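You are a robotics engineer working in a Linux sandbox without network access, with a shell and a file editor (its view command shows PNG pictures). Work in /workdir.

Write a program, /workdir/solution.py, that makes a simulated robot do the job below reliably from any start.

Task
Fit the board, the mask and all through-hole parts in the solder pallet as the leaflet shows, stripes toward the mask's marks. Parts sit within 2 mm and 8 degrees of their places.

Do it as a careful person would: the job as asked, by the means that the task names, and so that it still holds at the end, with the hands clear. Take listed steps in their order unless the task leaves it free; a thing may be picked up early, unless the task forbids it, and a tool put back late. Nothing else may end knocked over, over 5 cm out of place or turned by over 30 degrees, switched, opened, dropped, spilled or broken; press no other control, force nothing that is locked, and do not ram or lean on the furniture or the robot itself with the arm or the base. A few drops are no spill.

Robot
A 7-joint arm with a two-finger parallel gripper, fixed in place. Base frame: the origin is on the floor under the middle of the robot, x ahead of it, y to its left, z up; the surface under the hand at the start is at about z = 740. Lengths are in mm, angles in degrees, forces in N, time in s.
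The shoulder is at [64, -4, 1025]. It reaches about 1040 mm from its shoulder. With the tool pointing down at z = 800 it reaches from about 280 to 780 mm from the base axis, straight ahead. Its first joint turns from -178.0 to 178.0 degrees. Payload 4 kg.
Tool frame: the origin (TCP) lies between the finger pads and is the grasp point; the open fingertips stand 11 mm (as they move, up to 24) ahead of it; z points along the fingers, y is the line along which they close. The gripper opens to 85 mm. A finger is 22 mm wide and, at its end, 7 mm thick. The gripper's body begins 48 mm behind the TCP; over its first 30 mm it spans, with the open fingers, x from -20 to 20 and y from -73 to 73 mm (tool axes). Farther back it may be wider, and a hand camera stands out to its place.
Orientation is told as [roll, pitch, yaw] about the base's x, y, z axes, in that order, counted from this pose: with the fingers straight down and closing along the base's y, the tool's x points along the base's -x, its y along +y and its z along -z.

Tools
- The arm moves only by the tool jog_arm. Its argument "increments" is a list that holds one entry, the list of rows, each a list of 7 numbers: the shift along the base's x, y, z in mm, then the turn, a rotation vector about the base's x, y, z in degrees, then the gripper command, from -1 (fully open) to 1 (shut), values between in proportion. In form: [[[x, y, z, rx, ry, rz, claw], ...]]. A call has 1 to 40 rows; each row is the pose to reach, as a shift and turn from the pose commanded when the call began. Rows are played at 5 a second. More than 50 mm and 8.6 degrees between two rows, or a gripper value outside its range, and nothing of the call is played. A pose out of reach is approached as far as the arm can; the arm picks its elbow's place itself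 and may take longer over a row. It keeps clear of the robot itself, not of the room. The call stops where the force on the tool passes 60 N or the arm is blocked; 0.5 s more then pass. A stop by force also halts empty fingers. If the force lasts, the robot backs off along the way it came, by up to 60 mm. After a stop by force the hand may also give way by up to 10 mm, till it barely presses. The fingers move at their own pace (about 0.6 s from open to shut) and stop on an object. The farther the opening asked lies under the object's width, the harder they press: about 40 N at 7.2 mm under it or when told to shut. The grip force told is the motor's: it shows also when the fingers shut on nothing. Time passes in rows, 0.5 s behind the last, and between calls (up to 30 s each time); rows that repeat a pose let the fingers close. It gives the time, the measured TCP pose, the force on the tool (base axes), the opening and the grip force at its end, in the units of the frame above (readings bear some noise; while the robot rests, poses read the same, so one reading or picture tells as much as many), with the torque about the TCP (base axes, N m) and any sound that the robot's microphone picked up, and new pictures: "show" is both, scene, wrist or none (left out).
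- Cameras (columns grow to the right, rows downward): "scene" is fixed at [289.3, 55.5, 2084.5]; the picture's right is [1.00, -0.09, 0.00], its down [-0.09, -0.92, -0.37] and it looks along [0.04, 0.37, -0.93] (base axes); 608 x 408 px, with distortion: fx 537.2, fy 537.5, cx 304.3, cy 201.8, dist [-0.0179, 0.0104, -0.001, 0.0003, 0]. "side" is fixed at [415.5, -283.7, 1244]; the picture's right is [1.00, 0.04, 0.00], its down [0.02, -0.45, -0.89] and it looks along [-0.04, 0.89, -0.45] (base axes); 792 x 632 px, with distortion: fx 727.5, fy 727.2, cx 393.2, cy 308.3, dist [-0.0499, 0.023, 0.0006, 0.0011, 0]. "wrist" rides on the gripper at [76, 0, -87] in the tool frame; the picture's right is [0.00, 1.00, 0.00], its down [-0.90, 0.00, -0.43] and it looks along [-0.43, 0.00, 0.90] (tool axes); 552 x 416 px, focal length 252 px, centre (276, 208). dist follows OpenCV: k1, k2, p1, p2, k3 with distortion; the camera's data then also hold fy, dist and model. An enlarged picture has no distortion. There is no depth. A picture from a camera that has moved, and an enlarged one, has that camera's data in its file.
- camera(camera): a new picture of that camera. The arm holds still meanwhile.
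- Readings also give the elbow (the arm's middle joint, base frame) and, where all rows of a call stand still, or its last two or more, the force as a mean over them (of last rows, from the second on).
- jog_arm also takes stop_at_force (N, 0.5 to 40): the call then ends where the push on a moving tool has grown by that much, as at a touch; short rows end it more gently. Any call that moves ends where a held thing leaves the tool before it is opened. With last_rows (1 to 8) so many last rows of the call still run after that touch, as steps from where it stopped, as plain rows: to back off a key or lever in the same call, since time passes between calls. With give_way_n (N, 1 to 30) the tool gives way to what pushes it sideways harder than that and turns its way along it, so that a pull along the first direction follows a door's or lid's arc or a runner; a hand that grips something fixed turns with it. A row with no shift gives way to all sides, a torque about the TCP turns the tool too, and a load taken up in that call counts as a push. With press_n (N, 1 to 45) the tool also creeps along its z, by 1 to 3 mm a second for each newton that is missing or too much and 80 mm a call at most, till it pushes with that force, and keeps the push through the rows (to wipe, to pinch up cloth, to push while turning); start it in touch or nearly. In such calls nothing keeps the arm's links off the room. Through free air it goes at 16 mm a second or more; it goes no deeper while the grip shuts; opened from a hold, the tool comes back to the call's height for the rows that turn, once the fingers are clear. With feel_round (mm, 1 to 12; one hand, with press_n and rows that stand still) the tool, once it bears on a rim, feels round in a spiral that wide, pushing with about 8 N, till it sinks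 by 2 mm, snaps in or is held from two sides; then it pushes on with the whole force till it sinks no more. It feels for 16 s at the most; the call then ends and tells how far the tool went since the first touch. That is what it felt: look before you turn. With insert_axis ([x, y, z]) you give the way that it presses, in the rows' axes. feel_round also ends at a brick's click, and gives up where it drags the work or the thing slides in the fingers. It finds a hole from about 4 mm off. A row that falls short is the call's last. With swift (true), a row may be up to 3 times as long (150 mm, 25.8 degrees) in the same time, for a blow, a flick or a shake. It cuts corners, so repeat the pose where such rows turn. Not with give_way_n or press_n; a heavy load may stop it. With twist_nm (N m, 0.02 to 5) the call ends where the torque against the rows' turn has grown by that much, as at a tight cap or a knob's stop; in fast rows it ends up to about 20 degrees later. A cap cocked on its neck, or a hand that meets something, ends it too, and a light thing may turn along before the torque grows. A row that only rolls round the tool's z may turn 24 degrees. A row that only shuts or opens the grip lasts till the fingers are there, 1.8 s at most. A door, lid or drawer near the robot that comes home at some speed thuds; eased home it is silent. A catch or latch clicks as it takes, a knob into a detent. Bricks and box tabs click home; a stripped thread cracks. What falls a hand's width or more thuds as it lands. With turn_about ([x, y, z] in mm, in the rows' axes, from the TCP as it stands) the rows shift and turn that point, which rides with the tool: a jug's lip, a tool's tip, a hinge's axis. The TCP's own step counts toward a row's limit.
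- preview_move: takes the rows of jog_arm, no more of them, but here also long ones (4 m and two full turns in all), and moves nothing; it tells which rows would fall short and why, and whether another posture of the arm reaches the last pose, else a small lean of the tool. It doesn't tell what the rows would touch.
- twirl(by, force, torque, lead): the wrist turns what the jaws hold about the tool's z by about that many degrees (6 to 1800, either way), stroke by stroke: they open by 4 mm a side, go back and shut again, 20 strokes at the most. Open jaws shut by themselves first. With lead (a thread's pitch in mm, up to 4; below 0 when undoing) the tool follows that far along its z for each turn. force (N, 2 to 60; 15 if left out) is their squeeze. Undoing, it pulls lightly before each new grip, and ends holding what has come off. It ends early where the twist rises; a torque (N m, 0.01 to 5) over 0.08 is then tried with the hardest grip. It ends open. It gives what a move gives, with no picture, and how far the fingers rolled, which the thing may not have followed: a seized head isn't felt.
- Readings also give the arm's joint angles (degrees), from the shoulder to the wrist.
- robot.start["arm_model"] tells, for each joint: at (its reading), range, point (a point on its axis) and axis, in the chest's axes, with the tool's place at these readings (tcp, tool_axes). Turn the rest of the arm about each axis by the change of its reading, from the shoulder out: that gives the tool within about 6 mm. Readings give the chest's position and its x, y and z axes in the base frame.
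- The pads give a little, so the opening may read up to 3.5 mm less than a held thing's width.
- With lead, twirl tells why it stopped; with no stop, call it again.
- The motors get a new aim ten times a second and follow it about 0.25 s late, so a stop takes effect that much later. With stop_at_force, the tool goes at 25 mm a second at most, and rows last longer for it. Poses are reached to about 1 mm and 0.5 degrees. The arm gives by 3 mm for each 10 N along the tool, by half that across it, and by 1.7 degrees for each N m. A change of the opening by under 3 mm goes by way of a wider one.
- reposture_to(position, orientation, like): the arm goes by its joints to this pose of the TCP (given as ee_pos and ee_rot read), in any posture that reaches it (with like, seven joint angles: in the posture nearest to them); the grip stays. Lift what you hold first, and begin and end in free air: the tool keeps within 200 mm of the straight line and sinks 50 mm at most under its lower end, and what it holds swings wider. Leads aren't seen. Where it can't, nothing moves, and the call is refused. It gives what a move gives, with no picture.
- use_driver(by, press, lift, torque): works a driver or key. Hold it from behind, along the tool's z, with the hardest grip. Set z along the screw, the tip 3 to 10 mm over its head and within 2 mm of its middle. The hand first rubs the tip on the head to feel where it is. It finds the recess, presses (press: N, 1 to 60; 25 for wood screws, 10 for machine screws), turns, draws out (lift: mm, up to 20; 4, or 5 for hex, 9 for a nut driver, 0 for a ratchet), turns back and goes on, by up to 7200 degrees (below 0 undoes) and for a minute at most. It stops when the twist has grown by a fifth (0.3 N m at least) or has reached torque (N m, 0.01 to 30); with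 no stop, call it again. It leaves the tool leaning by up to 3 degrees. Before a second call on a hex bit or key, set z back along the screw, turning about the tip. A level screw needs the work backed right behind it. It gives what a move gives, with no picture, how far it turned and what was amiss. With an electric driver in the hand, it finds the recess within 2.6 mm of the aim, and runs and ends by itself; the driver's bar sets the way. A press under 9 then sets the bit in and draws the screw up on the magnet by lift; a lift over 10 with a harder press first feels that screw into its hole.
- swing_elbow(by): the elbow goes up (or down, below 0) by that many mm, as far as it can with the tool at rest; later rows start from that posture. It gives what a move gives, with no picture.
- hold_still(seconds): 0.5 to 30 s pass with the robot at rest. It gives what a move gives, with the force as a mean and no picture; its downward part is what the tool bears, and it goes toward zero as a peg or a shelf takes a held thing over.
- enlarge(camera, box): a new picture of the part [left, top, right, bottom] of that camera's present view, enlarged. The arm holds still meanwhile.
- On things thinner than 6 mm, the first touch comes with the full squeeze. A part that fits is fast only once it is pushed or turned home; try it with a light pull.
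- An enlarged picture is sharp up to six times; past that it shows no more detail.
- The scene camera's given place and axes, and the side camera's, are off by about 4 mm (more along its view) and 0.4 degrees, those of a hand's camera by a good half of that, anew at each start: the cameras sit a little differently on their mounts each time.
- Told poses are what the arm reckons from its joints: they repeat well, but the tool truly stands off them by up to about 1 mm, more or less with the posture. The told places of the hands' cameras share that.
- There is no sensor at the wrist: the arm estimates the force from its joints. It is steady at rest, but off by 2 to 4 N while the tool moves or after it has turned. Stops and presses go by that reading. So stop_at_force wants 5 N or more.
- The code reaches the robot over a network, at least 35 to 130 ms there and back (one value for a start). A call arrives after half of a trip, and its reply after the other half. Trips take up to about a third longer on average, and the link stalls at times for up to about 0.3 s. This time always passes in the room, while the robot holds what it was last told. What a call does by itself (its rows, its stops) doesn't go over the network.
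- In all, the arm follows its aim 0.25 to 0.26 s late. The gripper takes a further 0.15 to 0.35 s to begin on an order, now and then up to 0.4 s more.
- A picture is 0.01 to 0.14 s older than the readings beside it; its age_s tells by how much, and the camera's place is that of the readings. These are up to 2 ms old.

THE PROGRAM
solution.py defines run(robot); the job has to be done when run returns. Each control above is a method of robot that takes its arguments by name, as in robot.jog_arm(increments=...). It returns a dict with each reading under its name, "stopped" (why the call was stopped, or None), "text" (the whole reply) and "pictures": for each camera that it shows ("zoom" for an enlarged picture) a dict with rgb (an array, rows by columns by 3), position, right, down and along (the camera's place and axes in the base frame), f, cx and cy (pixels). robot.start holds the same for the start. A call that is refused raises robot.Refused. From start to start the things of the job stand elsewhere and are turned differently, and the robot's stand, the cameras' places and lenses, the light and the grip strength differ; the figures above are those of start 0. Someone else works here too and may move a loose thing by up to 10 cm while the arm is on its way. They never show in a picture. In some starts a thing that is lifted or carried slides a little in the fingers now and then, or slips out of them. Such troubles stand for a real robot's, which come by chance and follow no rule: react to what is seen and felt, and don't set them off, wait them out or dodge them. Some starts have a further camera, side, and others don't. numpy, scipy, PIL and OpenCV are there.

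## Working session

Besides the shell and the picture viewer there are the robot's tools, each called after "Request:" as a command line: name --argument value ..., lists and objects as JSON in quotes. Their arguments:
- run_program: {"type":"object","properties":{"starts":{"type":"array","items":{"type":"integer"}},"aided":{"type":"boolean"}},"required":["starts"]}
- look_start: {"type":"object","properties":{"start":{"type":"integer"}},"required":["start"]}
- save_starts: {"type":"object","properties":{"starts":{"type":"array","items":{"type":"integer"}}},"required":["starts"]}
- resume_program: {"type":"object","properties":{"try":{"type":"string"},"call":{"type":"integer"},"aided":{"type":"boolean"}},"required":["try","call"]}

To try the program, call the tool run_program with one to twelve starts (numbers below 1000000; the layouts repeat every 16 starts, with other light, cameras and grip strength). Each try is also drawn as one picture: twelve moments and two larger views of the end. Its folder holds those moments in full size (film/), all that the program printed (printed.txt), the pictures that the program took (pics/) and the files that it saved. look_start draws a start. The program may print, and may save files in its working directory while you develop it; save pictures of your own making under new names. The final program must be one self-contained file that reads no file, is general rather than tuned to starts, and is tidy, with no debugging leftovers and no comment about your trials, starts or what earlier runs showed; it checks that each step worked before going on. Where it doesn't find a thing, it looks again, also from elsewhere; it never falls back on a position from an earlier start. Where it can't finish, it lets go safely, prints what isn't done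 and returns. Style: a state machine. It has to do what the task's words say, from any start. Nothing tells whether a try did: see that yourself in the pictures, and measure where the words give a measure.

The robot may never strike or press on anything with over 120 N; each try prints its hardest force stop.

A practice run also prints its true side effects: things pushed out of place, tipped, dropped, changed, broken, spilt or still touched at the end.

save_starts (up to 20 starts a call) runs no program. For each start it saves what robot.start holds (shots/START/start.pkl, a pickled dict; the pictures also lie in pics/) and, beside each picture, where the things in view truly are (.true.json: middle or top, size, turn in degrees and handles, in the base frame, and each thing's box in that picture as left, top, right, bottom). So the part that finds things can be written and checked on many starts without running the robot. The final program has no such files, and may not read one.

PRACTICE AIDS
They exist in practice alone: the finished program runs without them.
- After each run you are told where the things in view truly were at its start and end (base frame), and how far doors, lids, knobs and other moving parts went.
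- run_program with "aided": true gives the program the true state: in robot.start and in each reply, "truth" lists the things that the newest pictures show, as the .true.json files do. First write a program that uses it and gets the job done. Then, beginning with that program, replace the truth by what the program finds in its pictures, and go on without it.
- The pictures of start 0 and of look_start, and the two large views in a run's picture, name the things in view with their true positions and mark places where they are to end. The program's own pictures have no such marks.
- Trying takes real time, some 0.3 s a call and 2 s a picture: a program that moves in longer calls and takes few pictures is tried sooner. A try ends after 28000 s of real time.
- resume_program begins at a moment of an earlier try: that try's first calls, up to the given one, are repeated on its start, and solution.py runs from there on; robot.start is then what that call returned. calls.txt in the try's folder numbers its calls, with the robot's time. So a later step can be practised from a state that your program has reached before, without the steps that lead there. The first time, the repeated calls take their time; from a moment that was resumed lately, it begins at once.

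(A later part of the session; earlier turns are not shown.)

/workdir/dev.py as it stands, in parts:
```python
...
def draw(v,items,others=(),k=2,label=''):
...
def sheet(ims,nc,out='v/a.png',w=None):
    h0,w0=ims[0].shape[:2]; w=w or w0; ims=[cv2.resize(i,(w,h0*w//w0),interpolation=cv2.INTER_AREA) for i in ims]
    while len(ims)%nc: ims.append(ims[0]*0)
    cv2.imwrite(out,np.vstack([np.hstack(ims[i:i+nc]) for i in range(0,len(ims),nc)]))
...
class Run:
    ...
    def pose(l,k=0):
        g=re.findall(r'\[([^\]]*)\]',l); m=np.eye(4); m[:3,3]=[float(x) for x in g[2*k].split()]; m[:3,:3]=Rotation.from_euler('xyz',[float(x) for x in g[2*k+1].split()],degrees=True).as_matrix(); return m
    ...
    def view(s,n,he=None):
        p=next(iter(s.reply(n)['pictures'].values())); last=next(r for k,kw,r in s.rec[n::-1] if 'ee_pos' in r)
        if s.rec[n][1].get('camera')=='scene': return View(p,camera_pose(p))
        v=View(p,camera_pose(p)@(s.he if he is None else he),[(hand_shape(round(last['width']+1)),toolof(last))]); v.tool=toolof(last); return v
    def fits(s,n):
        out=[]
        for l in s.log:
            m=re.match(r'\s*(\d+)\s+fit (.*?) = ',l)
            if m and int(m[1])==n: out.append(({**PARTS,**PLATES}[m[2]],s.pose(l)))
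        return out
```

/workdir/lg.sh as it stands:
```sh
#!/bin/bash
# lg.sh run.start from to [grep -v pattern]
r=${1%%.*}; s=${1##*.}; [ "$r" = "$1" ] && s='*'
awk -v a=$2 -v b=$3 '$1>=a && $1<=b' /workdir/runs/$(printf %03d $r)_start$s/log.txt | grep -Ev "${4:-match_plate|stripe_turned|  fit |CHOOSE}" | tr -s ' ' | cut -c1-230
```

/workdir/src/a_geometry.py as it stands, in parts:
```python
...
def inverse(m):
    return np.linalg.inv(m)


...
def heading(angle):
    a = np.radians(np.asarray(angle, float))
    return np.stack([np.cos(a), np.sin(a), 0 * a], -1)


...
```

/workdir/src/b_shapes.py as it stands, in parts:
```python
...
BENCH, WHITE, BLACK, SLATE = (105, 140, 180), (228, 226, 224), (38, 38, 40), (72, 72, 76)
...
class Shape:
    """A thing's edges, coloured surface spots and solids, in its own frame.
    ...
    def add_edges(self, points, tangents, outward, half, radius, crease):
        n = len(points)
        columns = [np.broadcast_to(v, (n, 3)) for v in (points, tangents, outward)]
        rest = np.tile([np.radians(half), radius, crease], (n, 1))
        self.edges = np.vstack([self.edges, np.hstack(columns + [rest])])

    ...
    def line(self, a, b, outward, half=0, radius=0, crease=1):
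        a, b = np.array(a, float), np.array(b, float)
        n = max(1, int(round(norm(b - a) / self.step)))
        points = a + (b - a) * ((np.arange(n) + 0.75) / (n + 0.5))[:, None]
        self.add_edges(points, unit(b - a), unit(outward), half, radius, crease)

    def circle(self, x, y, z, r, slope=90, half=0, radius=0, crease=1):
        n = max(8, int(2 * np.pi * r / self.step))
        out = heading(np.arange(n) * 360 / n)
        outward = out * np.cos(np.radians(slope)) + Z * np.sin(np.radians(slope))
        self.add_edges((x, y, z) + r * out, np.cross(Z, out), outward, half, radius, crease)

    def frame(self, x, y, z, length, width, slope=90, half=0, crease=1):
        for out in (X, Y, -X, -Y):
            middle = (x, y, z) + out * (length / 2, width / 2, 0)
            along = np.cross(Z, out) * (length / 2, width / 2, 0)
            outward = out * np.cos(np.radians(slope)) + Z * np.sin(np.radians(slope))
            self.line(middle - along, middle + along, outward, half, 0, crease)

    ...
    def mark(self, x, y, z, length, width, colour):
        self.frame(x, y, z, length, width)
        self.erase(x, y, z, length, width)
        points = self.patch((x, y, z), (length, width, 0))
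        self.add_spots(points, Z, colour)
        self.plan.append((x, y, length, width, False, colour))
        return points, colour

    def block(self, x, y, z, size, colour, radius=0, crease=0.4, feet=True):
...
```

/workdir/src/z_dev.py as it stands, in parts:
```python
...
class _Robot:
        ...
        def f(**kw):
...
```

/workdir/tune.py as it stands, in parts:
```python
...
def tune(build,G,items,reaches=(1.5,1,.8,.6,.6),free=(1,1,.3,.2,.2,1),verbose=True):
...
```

```bash
cd /workdir && ./lg.sh 11.2 24 36; grep -n "AFTER" runs/011_start6/log.txt; grep -h in_hand runs/011_*/log.txt | tr -s ' ' | sed 's/= .*slid//' | awk '{print}' | cut -c1-90 | grep -Ev "\[ ?-?0\.0?[0-9]? +-?[01]\.[0-9]* +-?0\.0?[0-9]? ?\]"
```

```text
 24 confirm board = True 
 25 jog 4 [ 0. 0. 0. 0. -0. 0. 1.] -> [16.3, 760.9, 770.6] [0.0, 30.3, -141.4] F [-0.1, 1.6, -0.4] w 30.0 j7 -72 t 51.8 
 25 == CARRY 0 board t 51.8
 26 jog 5 [ 0. 0. 8. 0. -0. 0. 1.] -> [16.6, 760.3, 779.0] [0.0, 30.3, -141.4] F [0.4, 1.2, -1.2] w 30.0 j7 -72 t 53.4 
 27 jog 22 [ 268.2 -165.6 47.5 0.2 -0.2 17.6 1. ] -> [282.4, 598.0, 828.4] [0.0, 30.3, -124.5] F [1.2, 1.2, 0.6] w 0.0 j7 -38 t 58.0 stopped in row 21: the held thing left the tool; the commanded pose is now the measured one 
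 27 !! stopped in row 21: the held thing left the tool; the commanded pose is now the measured one {'stopped in row 21': 'the held thing left the tool; the commanded pose is now the measured one'}
 27 == AFTER_SLIP 0 board t 58.0
 28 jog 4 [ 0. 0. 20. 0. 0. -0. 1.] -> [282.2, 597.7, 848.1] [0.0, 30.3, -124.5] F [1.0, 1.0, 0.4] w 0.0 j7 -37 t 59.4 
 28 == LOCATE 0 board t 59.4
 29 jog 6 [ -9.1 -86.2 17. -6.6 9.2 0.9 -1. ] -> [272.4, 512.3, 864.8] [-4.1, 19.8, -124.9] F [0.6, 0.7, -0.4] w 85.3 j7 -24 t 61.1 
 33 jog 22 [ 181.2 -390.2 135.1 -20.7 -8.2 88.4 -1. ] -> [453.7, 121.2, 999.4] [-0.2, -0.2, -35.3] F [1.9, 2.7, -1.4] w 85.3 j7 111 t 67.7 
 36 jog 20 [-372.3 341.4 0.2 0.1 0.1 65.1 -1. ] -> [81.4, 462.8, 1000.3] [-0.2, 0.0, 30.3] F [2.2, 3.6, -2.0] w 85.3 j7 97 t 72.8 
342:143 == AFTER_SLIP 6 purple capacitor t 221.9
 29 in_hand board  [0.29 0.04 0.84] [-0.18 -0.14 0.05] 
 50 in_hand mask  [-0.45 0.02 0.19] [-0.06 -0.13 0.13] 
184 in_hand ring choke  [-4. -0.16 4.33] [ 0.04 4.83 -0.13] 
205 in_hand film capacitor  [-2.04 -0.23 2.63] [ 0.05 3.24 -0.09] 
304 in_hand screw terminal  [-0.26 0.05 0.62] [0.11 3.24 0.05] 
 35 in_hand board  [ 0.15 -0.24 0.92] [-0.28 -0.12 0.03] 
190 in_hand ring choke  [-0.56 -0.57 1.5 ] [ 0.17 2.34 -0. ] 
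230 in_hand film capacitor  [-1.44 -0.55 2.19] [ 0.04 2.11 -0.11] 
270 in_hand relay  [-1.45 -1.39 1.86] [-0.47 -0.14 0.21] 
310 in_hand screw terminal  [ 0.41 -0.04 -0.71] [-0.07 4.34 0.13] 
348 in_hand screw terminal  [-0.9 -0.11 2.02] [ 0.18 3.88 -0.15] 
146 in_hand purple capacitor  [-1.3 0.87 1.2 ] [ 0.04 -1.96 0.42] 
215 in_hand film capacitor  [-2.01 0.33 3.37] [-0. 2.21 0.01] 
317 in_hand screw terminal  [-2.02 -0.03 2.56] [-0.17 2.25 0.22] 
357 in_hand screw terminal  [ 0.4 -0.02 -0.35] [-0.04 5.06 0.03] 
 29 in_hand board  [0.2 0.88 0.22] [-0.15 -0.11 0.1 ] 
261 in_hand relay  [-0.7 0.13 4.44] [-0.14 0.03 0.06] 
 27 in_hand board  [-0.16 0.06 0.03] [-0.17 0.11 0.02] 
 34 in_hand board  [ 0.11 -0.12 0.06] [-0.01 2.22 -0.06] 
 73 in_hand transformer  [ 0.08 -0.47 1.02] [ 0.19 0.4 -0.2 ] 
188 in_hand ring choke  [-2.61 -0.34 3. ] [ 0.02 2.64 -0.06] 
266 in_hand relay  [-2.01 -0.27 2.14] [-0.17 0.27 0.07] 
305 in_hand screw terminal  [-0.31 0.15 0.78] [-0.05 5.73 0.04] 
324 in_hand screw terminal  [-2.39 -0.61 3.36] [ 0.01 2.57 -0.08] 
344 in_hand screw terminal  [ 0.99 0.05 -0.86] [ 0.07 6.08 -0.11] 
```

View /workdir/runs/011_start6/film.png

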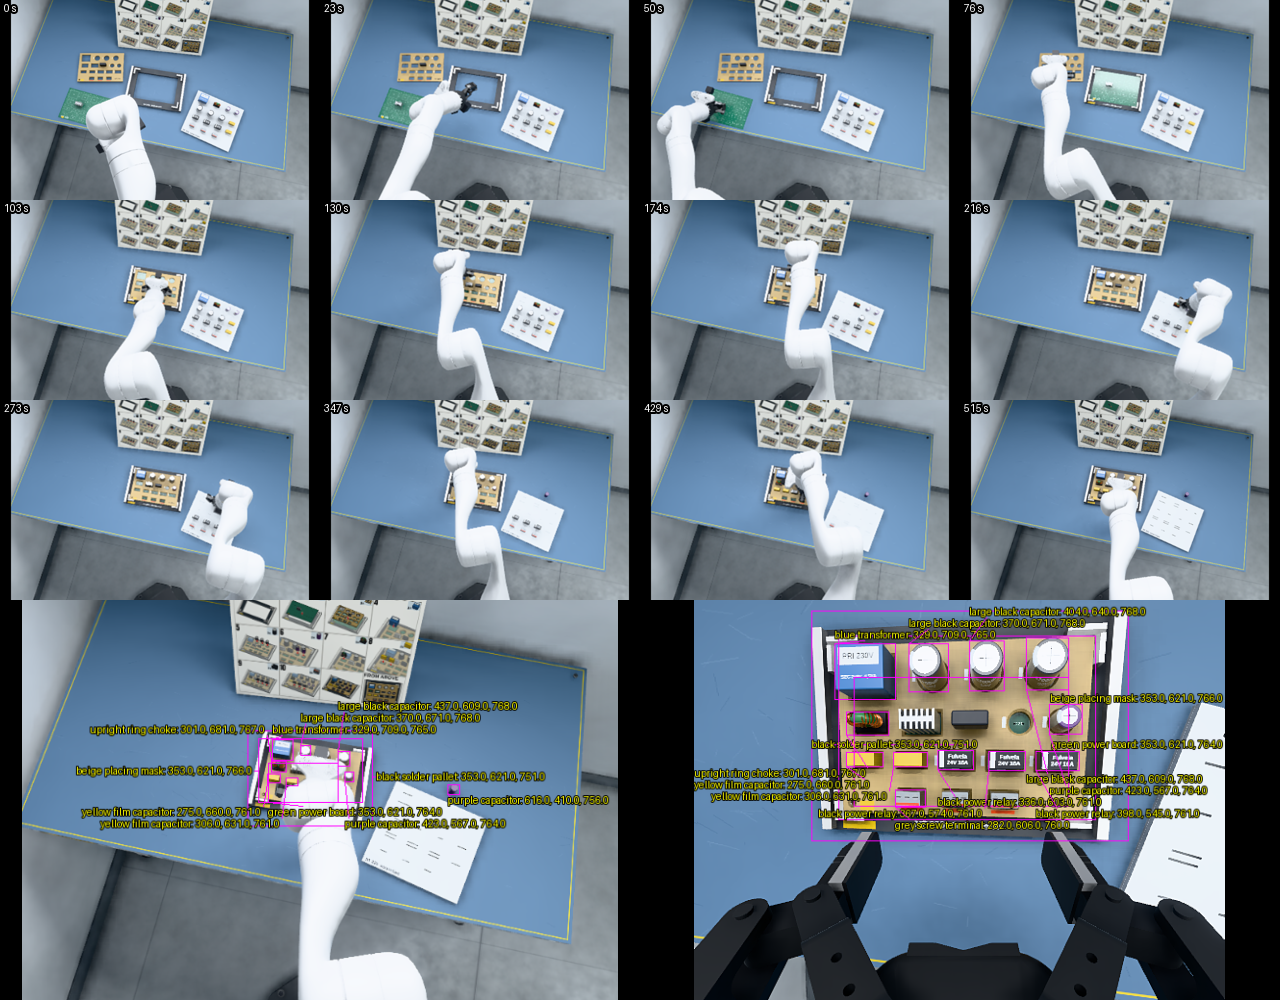

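```bash
cd /workdir && ./lg.sh 11.6 139 156; python3 - <<'E'
from dev import *
r=Run('11.6'); ns=[n for n in r.files if 143<n<156]; print(ns)
for n in ns:
    print(n,[t for t in r.rec[n][2].get('truth',[]) if 'purple' in t['name']])
r2=Run('11.2'); ms=[n for n in r2.files if 27<n]; print(ms)
print([t for t in r2.rec[ms[0]][2].get('truth',[]) if 'board' in t['name']])
sheet([cv2.resize(draw(r.view(n),[]),(1104,832)) for n in ns[:3]]+[cv2.resize(draw(r2.view(n),[]),(1104,832)) for n in (ms[0],ms[-3],ms[-2])],3,w=660)
E
```

```text
139 jog 9 [ 0.9 -0.9 -34.9 -0. -0. -0.1 0.3] 14 -> [571.9, 350.5, 786.2] [-0.1, 4.9, -148.2] F [-0.1, 2.0, 0.4] w 29.3 j7 5 t 215.8 
140 confirm purple capacitor = True 
141 jog 4 [ 0. 0. 0. 0. -0. 0. 1.] -> [571.9, 350.5, 786.3] [-0.1, 4.9, -148.2] F [-0.1, 1.8, 0.6] w 18.0 j7 5 t 217.6 
141 == CARRY 6 purple capacitor t 217.6
142 jog 5 [ 0. 0. 8. 0. -0. 0. 1.] -> [571.6, 350.3, 794.5] [-0.1, 4.9, -148.2] F [0.3, 0.3, -0.7] w 18.0 j7 5 t 219.1 
143 jog 21 [-174.8 238.8 41.7 0. 0.1 15. 1. ] -> [498.1, 450.7, 835.7] [-0.5, 4.9, -142.1] F [-4.0, 0.5, -0.1] w 0.0 j7 -2 t 221.9 stopped in row 11: the held thing left the tool; the commanded pose is now the measured one 
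143 !! stopped in row 11: the held thing left the tool; the commanded pose is now the measured one {'stopped in row 11': 'the held thing left the tool; the commanded pose is now the measured one'}
143 == AFTER_SLIP 6 purple capacitor t 221.9
144 jog 4 [ 0. 0. 20. 0. -0. -0. 1.] -> [501.8, 447.2, 856.7] [-0.2, 5.1, -142.4] F [-0.9, -1.1, -0.7] w 0.0 j7 -2 t 223.2 
144 == LOCATE 6 purple capacitor t 223.2
144 == SEARCH 6 purple capacitor t 223.2
145 jog 4 [ 0. 0. 0. -0. 0. -0. 1.] -> [501.7, 447.1, 856.4] [-0.2, 5.0, -142.4] F [-0.9, -1.0, -0.9] w 0.0 j7 -2 t 224.5 
146 jog 7 [-60.1 -54.8 46.8 9.8 -11.3 8.1 -1. ] -> [441.3, 392.9, 903.4] [-0.1, 19.9, -133.8] F [-2.2, -0.1, -0.5] w 85.1 j7 7 t 226.5 
148 jog 20 [ 80. 28.6 -39.6 -21.6 1.5 79. -1. ] -> [521.3, 420.7, 864.1] [0.3, 0.0, -54.3] F [-0.6, 0.8, 0.2] w 85.1 j7 77 t 231.1 
150 jog 22 [ -41.5 39.9 -0.1 0.1 0.1 -122.9 -1. ] -> [479.8, 460.9, 863.1] [-0.2, 0.1, -176.8] F [-1.5, -1.5, -1.2] w 85.1 j7 -37 t 236.1 
151 jog 13 [-12.5 12.1 -0. -0. 0. -37.1 -1. ] -> [467.5, 473.1, 863.7] [-0.1, -0.1, 146.1] F [0.7, -0.4, -0.2] w 85.1 j7 -72 t 239.2 
153 == APPROACH 7 purple capacitor t 239.2
153 choose_grip purple capacitor = Grip [ 0. -1.95 36.34] [ 0. 5. -90.] 18 30 
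154 jog 17 [ 125.5 -157.6 -42.5 -0.1 -5.3 66.1 0.3] -> [593.0, 316.1, 821.2] [-0.1, 5.0, -147.8] F [0.5, -0.2, -0.6] w 29.7 j7 6 t 243.6 
155 confirm purple capacitor = True 
155 == GRASP 7 purple capacitor t 243.6
156 jog 9 [ 0.9 -1.1 -34.9 -0. -0. -0.3 0.3] 14 -> [593.8, 314.2, 786.0] [-0.1, 5.0, -148.3] F [-1.9, -0.5, -0.4] w 29.7 j7 6 t 246.0 
[147, 149, 152, 153, 155]
147 [{'name': 'purple capacitor', 'centre': [616.0, 410.0, 756.0], 'size': [18.0, 18.0, 32.0], 'yaw': -41.0, 'tilt': 180, 'foot_top_z': [740.0, 772.0]}, {'name': 'purple capacitor', 'centre': [596.0, 315.0, 761.0], 'size': [18.0, 18.0, 32.0], 'yaw': -58.0, 'tilt': 0, 'foot_top_z': [745.0, 777.0]}]
149 [{'name': 'purple capacitor', 'centre': [616.0, 410.0, 756.0], 'size': [18.0, 18.0, 32.0], 'yaw': -41.0, 'tilt': 180, 'foot_top_z': [740.0, 772.0]}, {'name': 'purple capacitor', 'centre': [596.0, 315.0, 761.0], 'size': [18.0, 18.0, 32.0], 'yaw': -58.0, 'tilt': 0, 'foot_top_z': [745.0, 777.0]}]
152 [{'name': 'purple capacitor', 'centre': [616.0, 410.0, 756.0], 'size': [18.0, 18.0, 32.0], 'yaw': -41.0, 'tilt': 180, 'foot_top_z': [740.0, 772.0]}, {'name': 'purple capacitor', 'centre': [596.0, 315.0, 761.0], 'size': [18.0, 18.0, 32.0], 'yaw': -58.0, 'tilt': 0, 'foot_top_z': [745.0, 777.0]}]
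153 [{'name': 'purple capacitor', 'centre': [616.0, 410.0, 756.0], 'size': [18.0, 18.0, 32.0], 'yaw': -41.0, 'tilt': 180, 'foot_top_z': [740.0, 772.0]}, {'name': 'purple capacitor', 'centre': [596.0, 315.0, 761.0], 'size': [18.0, 18.0, 32.0], 'yaw': -58.0, 'tilt': 0, 'foot_top_z': [745.0, 777.0]}]
155 [{'name': 'purple capacitor', 'centre': [616.0, 410.0, 756.0], 'size': [18.0, 18.0, 32.0], 'yaw': -41.0, 'tilt': 180, 'foot_top_z': [740.0, 772.0]}, {'name': 'purple capacitor', 'centre': [596.0, 315.0, 761.0], 'size': [18.0, 18.0, 32.0], 'yaw': -58.0, 'tilt': 0, 'foot_top_z': [745.0, 777.0]}]
[30, 31, 32, 34, 35, 37, 38, 40, 41, 45, 47, 50, 51]
[{'name': 'green power board', 'centre': [244.0, 622.0, 775.0], 'size': [220.0, 150.0, 28.0], 'yaw': -39.0, 'tilt': 8, 'foot_top_z': [744.0, 806.0]}]
```

View /workdir/v/a.png

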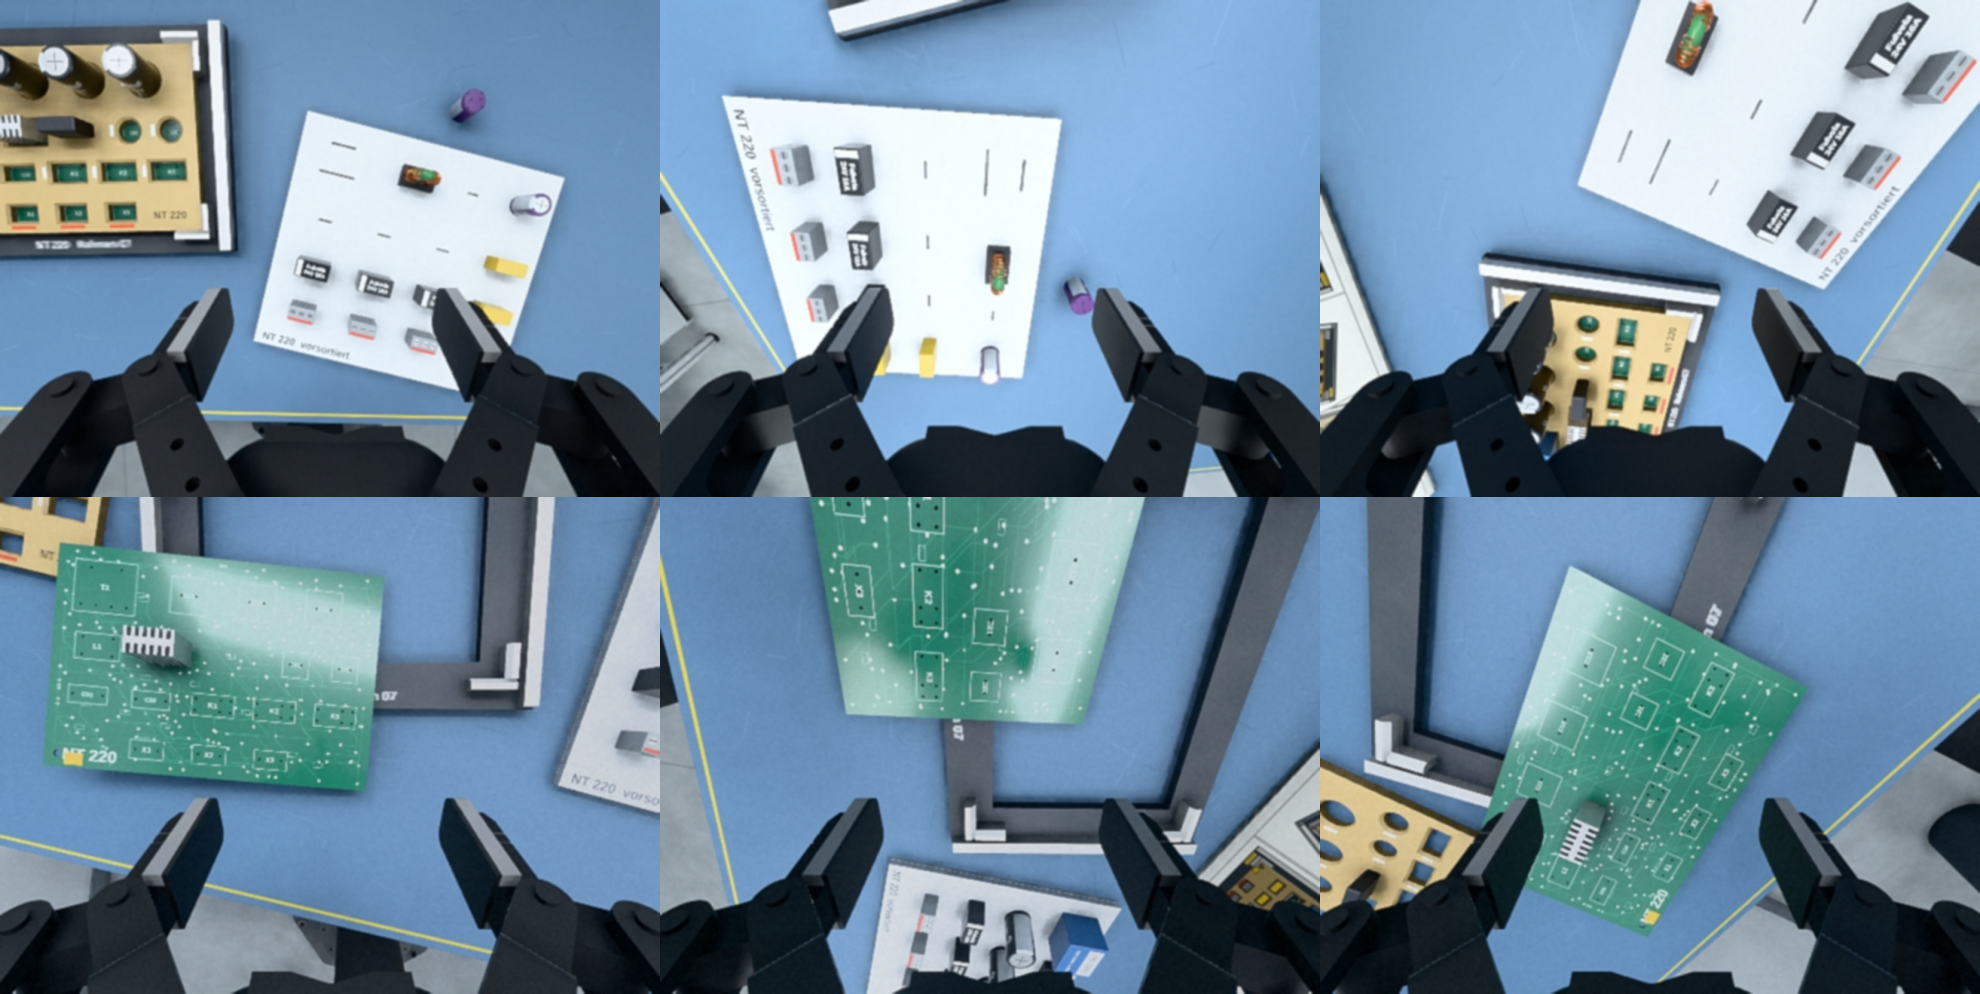

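```bash
cd /workdir && ./lg.sh 11.4 19 27 'stripe|jog|match'; ./lg.sh 11.5 195 205 'jog|match' | head -20; python3 - <<'E'
from dev import *
R={k:Run('11.'+k) for k in '34567'}
ims=[]
for k,n in (('3',184),('3',205),('7',305),('5',317),('4',270),('6',261)):
    r=R[k]; f=r.fits(n)[0]
    l=[l for l in r.log if re.match(rf'\s*{n}\s+in_hand',l)][0]
    v=r.view(n); im=draw(v,[(f[0],r.pose(l))],k=4,label=f'{k}:{n}'); ims.append(im[416:1248,552:1656])
sheet(ims,3,w=660)
E
```

```text
 20 fit board = ([ 42.7 737.93 740.11] [ 0.02 -0.06 -30.97], 0.94) d [ 0.12 -0.2 0.11] [ 0.02 -0.06 0.03] 
 20 fit board = ([ 42.57 737.97 740.17] [ -0.05 0.19 149. ], 0.85) d [0. 0.23 0.17] [-0.05 0.19 0.25] 
 20 fit board = ([ 42.73 737.92 740.11] [ 0. -0. -30.95], 0.94) d [ 0.04 0.01 -0. ] [ 0. -0. 0.02] 
 20 locate_plate board = True 0.7s
 20 == APPROACH 0 board t 45.9
 20 choose_grip board = Grip [-32. 1.6 32.19] [ 0. 20. -90.] 30 42 
 22 fit board = ([ 41.05 737.37 740.11] [ -0. -0. -30.89], 0.17) d [-1.17 -1.34 -0. ] [-0. -0. 0.07] 
 22 confirm board = False 
 22 == LOCATE 0 board t 48.8
 24 fit board = ([ 9.32 785.51 740.32] [ -0. -0.03 -31.7 ], 0.94) d [ 0.88 -0.33 0.21] [-0. -0.03 0.25] 
 24 fit board = ([ 9.23 785.52 740.47] [ 0.01 0.15 148.28], 0.85) d [-0.79 0.36 0.36] [0.01 0.15 0.23] 
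 26 fit board = ([ 9.27 785.81 740.54] [ 0.04 -0.04 -31.67], 0.95) d [-0.66 0.18 0.43] [ 0.04 -0.04 -0.46] 
 26 fit board = ([ 9.15 785.86 740.6 ] [ -0.07 0.17 148.31], 0.85) d [-0.18 0.73 0.49] [-0.07 0.17 -0.24] 
 26 fit board = ([ 9.3 785.82 740.54] [ 0. -0. -31.66], 0.95) d [0.02 0.02 0. ] [ 0. -0. 0.01] 
 26 locate_plate board = True 1.7s
 26 == APPROACH 0 board t 53.6
 26 choose_grip board = Grip [-32. -1.36 30.81] [ 0. 30. -90.] 30 42 
195 fit mask = ([306.81 584.39 751.26] [ 0. 0. -44.97], 0.94) d [-0.02 -0.02 0.02] [0. 0. 0.] 
195 track_pallet = True 
196 fit ring choke = ([255.86 646.59 750.94] [ -0.01 -0. -45.76], 0.65) d [-0. -0. -0.31] [-0.01 -0. -0.79] 
196 fit ring choke = ([255.87 646.56 754.17] [ -0.07 -0.05 -44.85], 0.74) d [ 0.03 -0.02 -0.89] [-0.07 -0.05 0.12] 
196 stripe_turned ring choke = [255.87 646.56 754.17] [ -0.07 -0.05 -44.85] 
196 sits ring choke = False 
196 == CHOOSE 8 ring choke t 303.5
196 == LOCATE 8 ring choke t 303.5
196 == SEARCH 8 ring choke t 303.5
205 == CHOOSE 8 ring choke t 321.4
205 == APPROACH 9 film capacitor t 321.4
205 choose_grip film capacitor = Grip [ 0. -0.41 35.84] [ 0. 10. -90.] 26 38 
```

View /workdir/v/a.png

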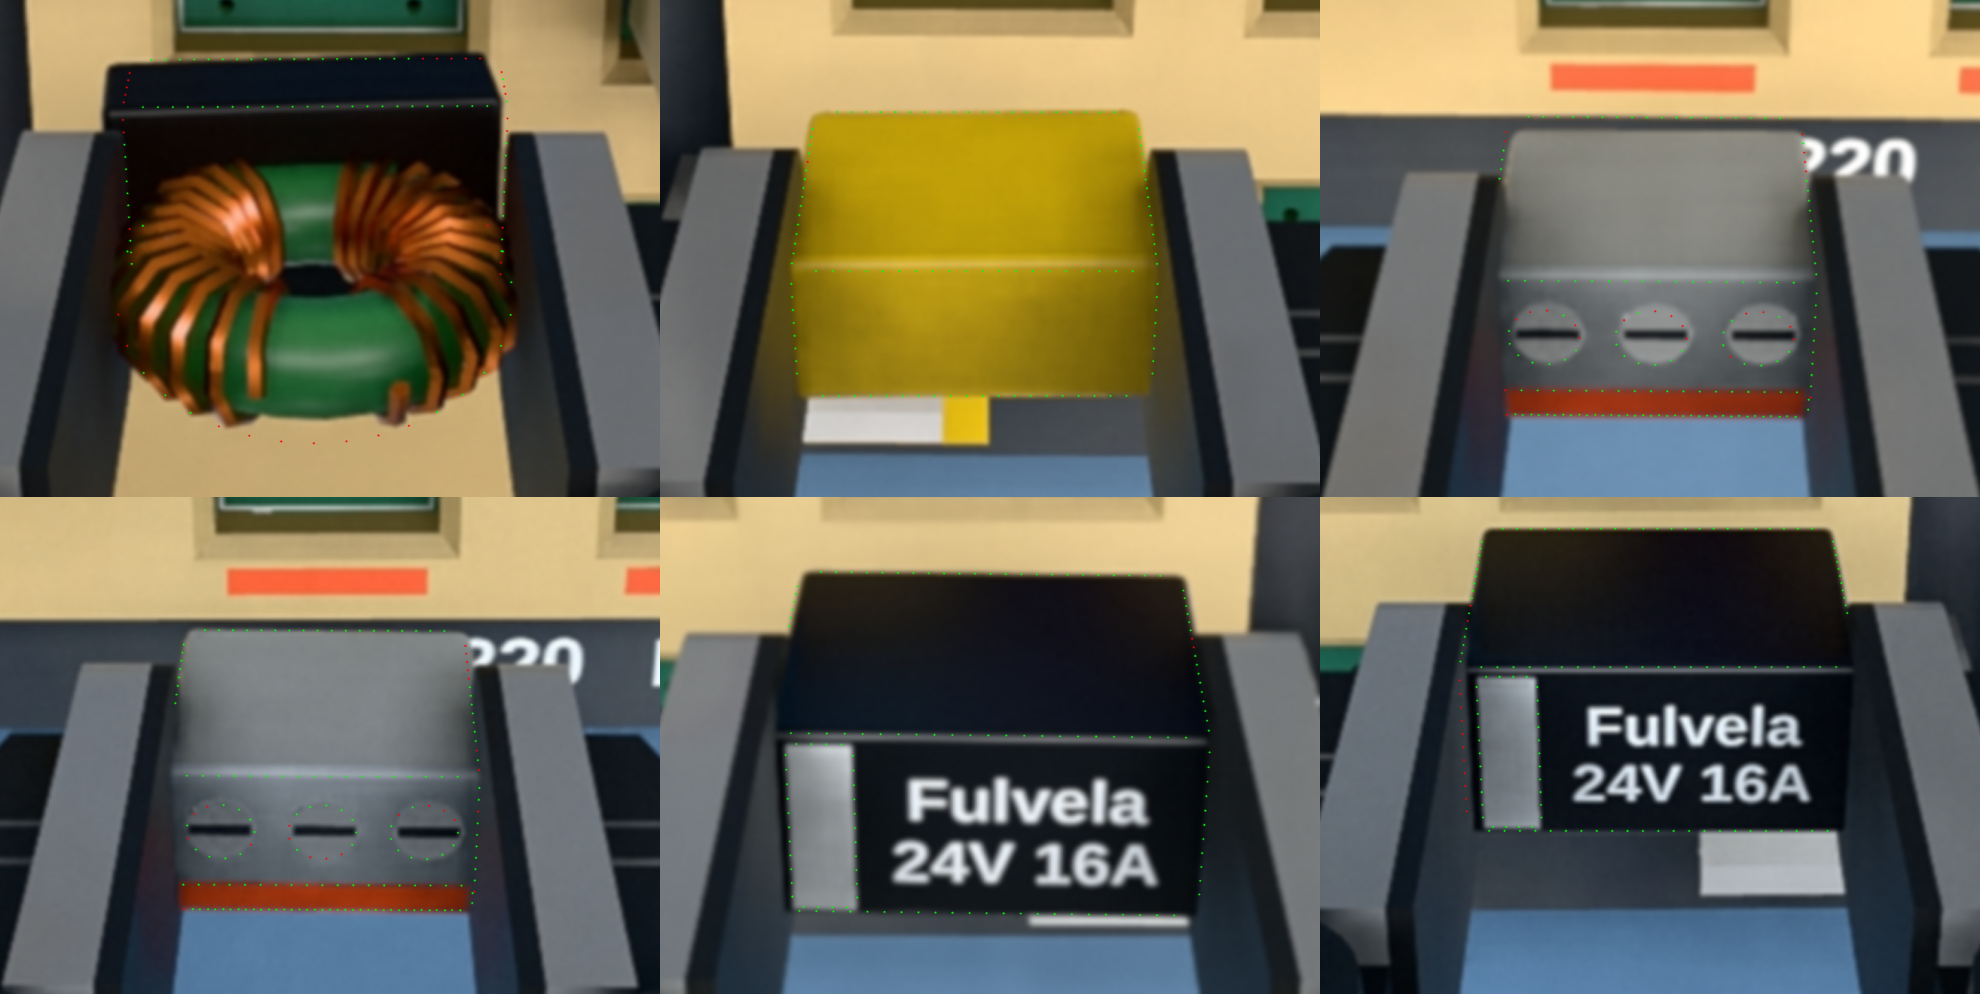

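```bash
cd /workdir && cat > t9.py <<'E'
from tune import *
R={k:Run('11.'+k) for k in '3457'}
def items(kind):
    out=[]
    for k,r in R.items():
        seen=set()
        for i,l in enumerate(r.log):
            m=re.match(r'\s*(\d+)\s+fit (.*?) = ',l)
            if m and m[2]==kind and int(m[1]) not in seen:
                n=int(m[1]); seen.add(n); res=r.pose(l); g=res@inverse(r.pose(l,1))
                tag=next(x for x in (re.match(r'\s*\d+\s+(confirm|in_hand|sits)',q) for q in r.log[i:]) if x)[1]
                out.append((r.view(n),res if tag=='confirm' else g,tag))
    return out
if __name__=='__main__':
  def box(g,col=BLACK):
    s=Shape((g['L'],g['W'],g['H']),col,1.2); s.block(0,0,g['z0'],(g['L'],g['W'],g['H']-g['z0']),col,g['r'],crease=0); return s
  def tr(g): s=box(g); s.mark(g['mx'],g['my'],g['H']+.1,g['ml'],g['mw'],WHITE); return s
  def te(g):
    s=tr(g)
    for x in (-1,0,1): s.circle(x*g['p'],g['sy'],g['sz'],g['sr'],crease=.5); s.frame(x*g['p'],g['sy'],g['sz'],g['sl'],g['sw'])
    return s
  def cap(g):
    r,h=g['R'],g['H']; s=Shape((2*r,2*r,h),BLACK,1.2); s.solids.append((s.middle,s.size/2,True))
    s.circle(0,0,h-g['a'],r-g['a'],45,45,g['a'],0); s.circle(0,0,g['b']+g['z0'],r-g['b'],-45,45,g['b'],0); s.circle(0,0,g['lz'],g['lid'])
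    for out in (X,Y,-X,-Y): s.line(4*Z,(h-2)*Z,out,45,r,0)
    return s
  def ch(g):
    s=box(g); hub=g['hz']*Z; a=np.arange(-20,201,5); out=heading(a)[:,[0,2,1]]; bare=abs(a-90)<15; w=abs(a-90)>25
    s.add_edges(hub+g['R']*out[bare],np.cross(Y,out[bare]),out[bare],89,g['rb'],0); s.add_edges(hub+g['R']*out[w],np.cross(Y,out[w]),out[w],89,g['rw'],0)
    s.solids+=[(19.2*Z,np.array(half),False) for half in ((13,2,4),(9,3,9),(4,2,13))]; return s
  jobs={'transformer':(tr,dict(L=41,W=35,H=30,z0=0,r=1.2,mx=0,my=8.1,ml=34.4,mw=13.3)),
  'relay':(tr,dict(L=29,W=15,H=22,z0=0,r=.8,mx=-11,my=0,ml=4.4,mw=13.3)),
  'film capacitor':(box,dict(L=26,W=12,H=21,z0=0,r=1.)),
  'screw terminal':(te,dict(L=23,W=13,H=20,z0=0,r=.8,mx=0,my=-4.8,ml=22.6,mw=2.4,p=7.5,sy=1.4,sz=20.1,sr=2.5,sl=4.4,sw=.8)),
  'large capacitor':(cap,dict(R=12.5,H=36,a=1.6,b=.8,z0=0,lz=36,lid=9.6)),
  'purple capacitor':(cap,dict(R=9,H=28,a=1.6,b=.8,z0=0,lz=28,lid=6.1)),
  'ring choke':(ch,dict(L=30,W=18,H=8,z0=0,r=.8,hz=19.2,R=10,rb=3.8,rw=4.5))}
  ims=[]
  for kind,(b,G) in jobs.items():
    it=items(kind)[:32]; print(kind,len(it))
    sh,ps=tune(b,G,[(v,m) for v,m,t in it],(1.5,1,.8,.6,.5,.5,.4),free=(1.5,1.5,.25,.1,.1,2),verbose=False)
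    for tag in ('confirm','in_hand','sits'): print('  ',tag,np.mean([(inverse(m)@p)[:3,3] for (v,m,t),p in zip(it,ps) if t==tag],0))
    j=[i for i,x in enumerate(it) if x[2]=='in_hand'][-1]; ims.append(draw(it[j][0],[(sh,ps[j])],k=3)[208:1040,276:1380])
  j=[i for i,x in enumerate(it) if x[2]=='sits']
  for q in j[-2:]: ims.append(draw(it[q][0],[(sh,ps[q])],k=4)[416:1248,552:1656])
  sheet(ims,3,w=660)
E
python3 t9.py
```

```text
transformer 16
{'L': 41.03, 'W': 35.09, 'H': 29.87, 'z0': -0.6, 'r': 1.6, 'mx': -0.01, 'my': 8.08, 'ml': 34.28, 'mw': 13.28} [1.   1.   0.97 0.8  1.   0.98 0.94 0.93 1.   1.   0.96 0.81 1.   0.97 0.97 1.  ]
   confirm [-0.   -0.07 -0.01]
   in_hand [-0.47  0.16 -0.  ]
   sits [-0.06 -0.25  0.03]
relay 32
{'L': 28.7, 'W': 14.72, 'H': 22.06, 'z0': -0.09, 'r': 0.85, 'mx': -11.0, 'my': 0.03, 'ml': 4.31, 'mw': 13.26} [1.   1.   0.83 0.92 1.   1.   0.91 0.82 1.   1.   0.89 0.95 1.   1.   0.8  0.76 0.98 1.   0.62 0.77 1.   1.   0.8  0.8  1.   0.99 0.76 0.86 1.   1.   0.83 0.97]
   confirm [-0.01 -0.01  0.  ]
   in_hand [-0.16  0.05 -0.  ]
   sits [ 0.02 -0.04  0.  ]
film capacitor 32
{'L': 25.92, 'W': 12.0, 'H': 21.49, 'z0': -0.15, 'r': 1.58} [1.   1.   0.85 0.67 1.   1.   0.84 0.74 1.   1.   0.85 0.62 1.   1.   0.84 0.57 1.   1.   0.9  0.9  1.   1.   0.85 0.95 0.98 0.99 0.95 0.76 1.   1.   0.67 0.84]
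   confirm [ 0.01  0.06 -0.  ]
   in_hand [0.02 0.04 0.  ]
   sits [ 0.13 -0.16  0.01]
screw terminal 32
{'L': 22.83, 'W': 12.29, 'H': 20.52, 'z0': 0.1, 'r': 0.73, 'mx': 0.0, 'my': -4.54, 'ml': 22.68, 'mw': 2.38, 'p': 7.48, 'sy': 1.57, 'sz': 20.79, 'sr': 2.49, 'sl': 4.46, 'sw': 0.83} [0.97 0.93 0.79 0.8  0.96 0.9  0.8  0.88 0.96 0.92 0.84 0.9  0.97 0.89 0.71 0.8  0.97 0.9  0.73 0.8  0.94 0.88 0.72 0.8  0.94 0.9  0.83 0.84 0.92 0.92 0.81 0.89]
   confirm [ 0.    0.09 -0.  ]
   in_hand [-0.01  0.01  0.  ]
   sits [-0.05 -0.27  0.01]
large capacitor 32
{'R': 12.75, 'H': 35.8, 'a': 1.87, 'b': 2.69, 'z0': -0.39, 'lz': 36.1, 'lid': 9.57} [0.95 0.92 0.92 0.88 0.94 0.94 0.61 0.87 0.91 0.94 0.94 0.87 0.9  0.94 0.88 0.89 0.83 0.94 0.78 0.88 0.82 0.9  0.84 0.85 0.92 0.94 0.72 0.88 0.94 0.94 0.88 0.9 ]
   confirm [-0.01  0.08 -0.  ]
   in_hand [ 0.   -0.06 -0.  ]
   sits [-0.19 -0.25  0.01]
purple capacitor 32
{'R': 9.07, 'H': 27.37, 'a': 0.79, 'b': 1.54, 'z0': 0.09, 'lz': 28.14, 'lid': 6.05} [0.94 0.97 0.9  0.92 0.89 0.94 0.86 0.83 0.9  0.98 0.6  0.9  0.84 0.9  0.8  0.82 0.93 0.97 0.62 0.81 0.96 0.98 0.88 0.83 0.85 0.94 0.73 0.89 0.86 0.93 0.81 0.83]
   confirm [ 0.03  0.08 -0.  ]
   in_hand [-0.07  0.06 -0.  ]
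   sits [-0.04 -0.26  0.01]
ring choke 16
{'L': 30.02, 'W': 18.03, 'H': 8.29, 'z0': -0.62, 'r': 1.5, 'hz': 18.64, 'R': 10.01, 'rb': 3.84, 'rw': 4.78} [0.85 0.88 0.44 0.8  0.93 0.86 0.62 0.66 0.88 0.88 0.7  0.52 0.72 0.77 0.62 0.55]
   confirm [-0.    0.01 -0.  ]
   in_hand [-0.06 -0.12  0.  ]
   sits [0.03 0.05 0.  ]
```

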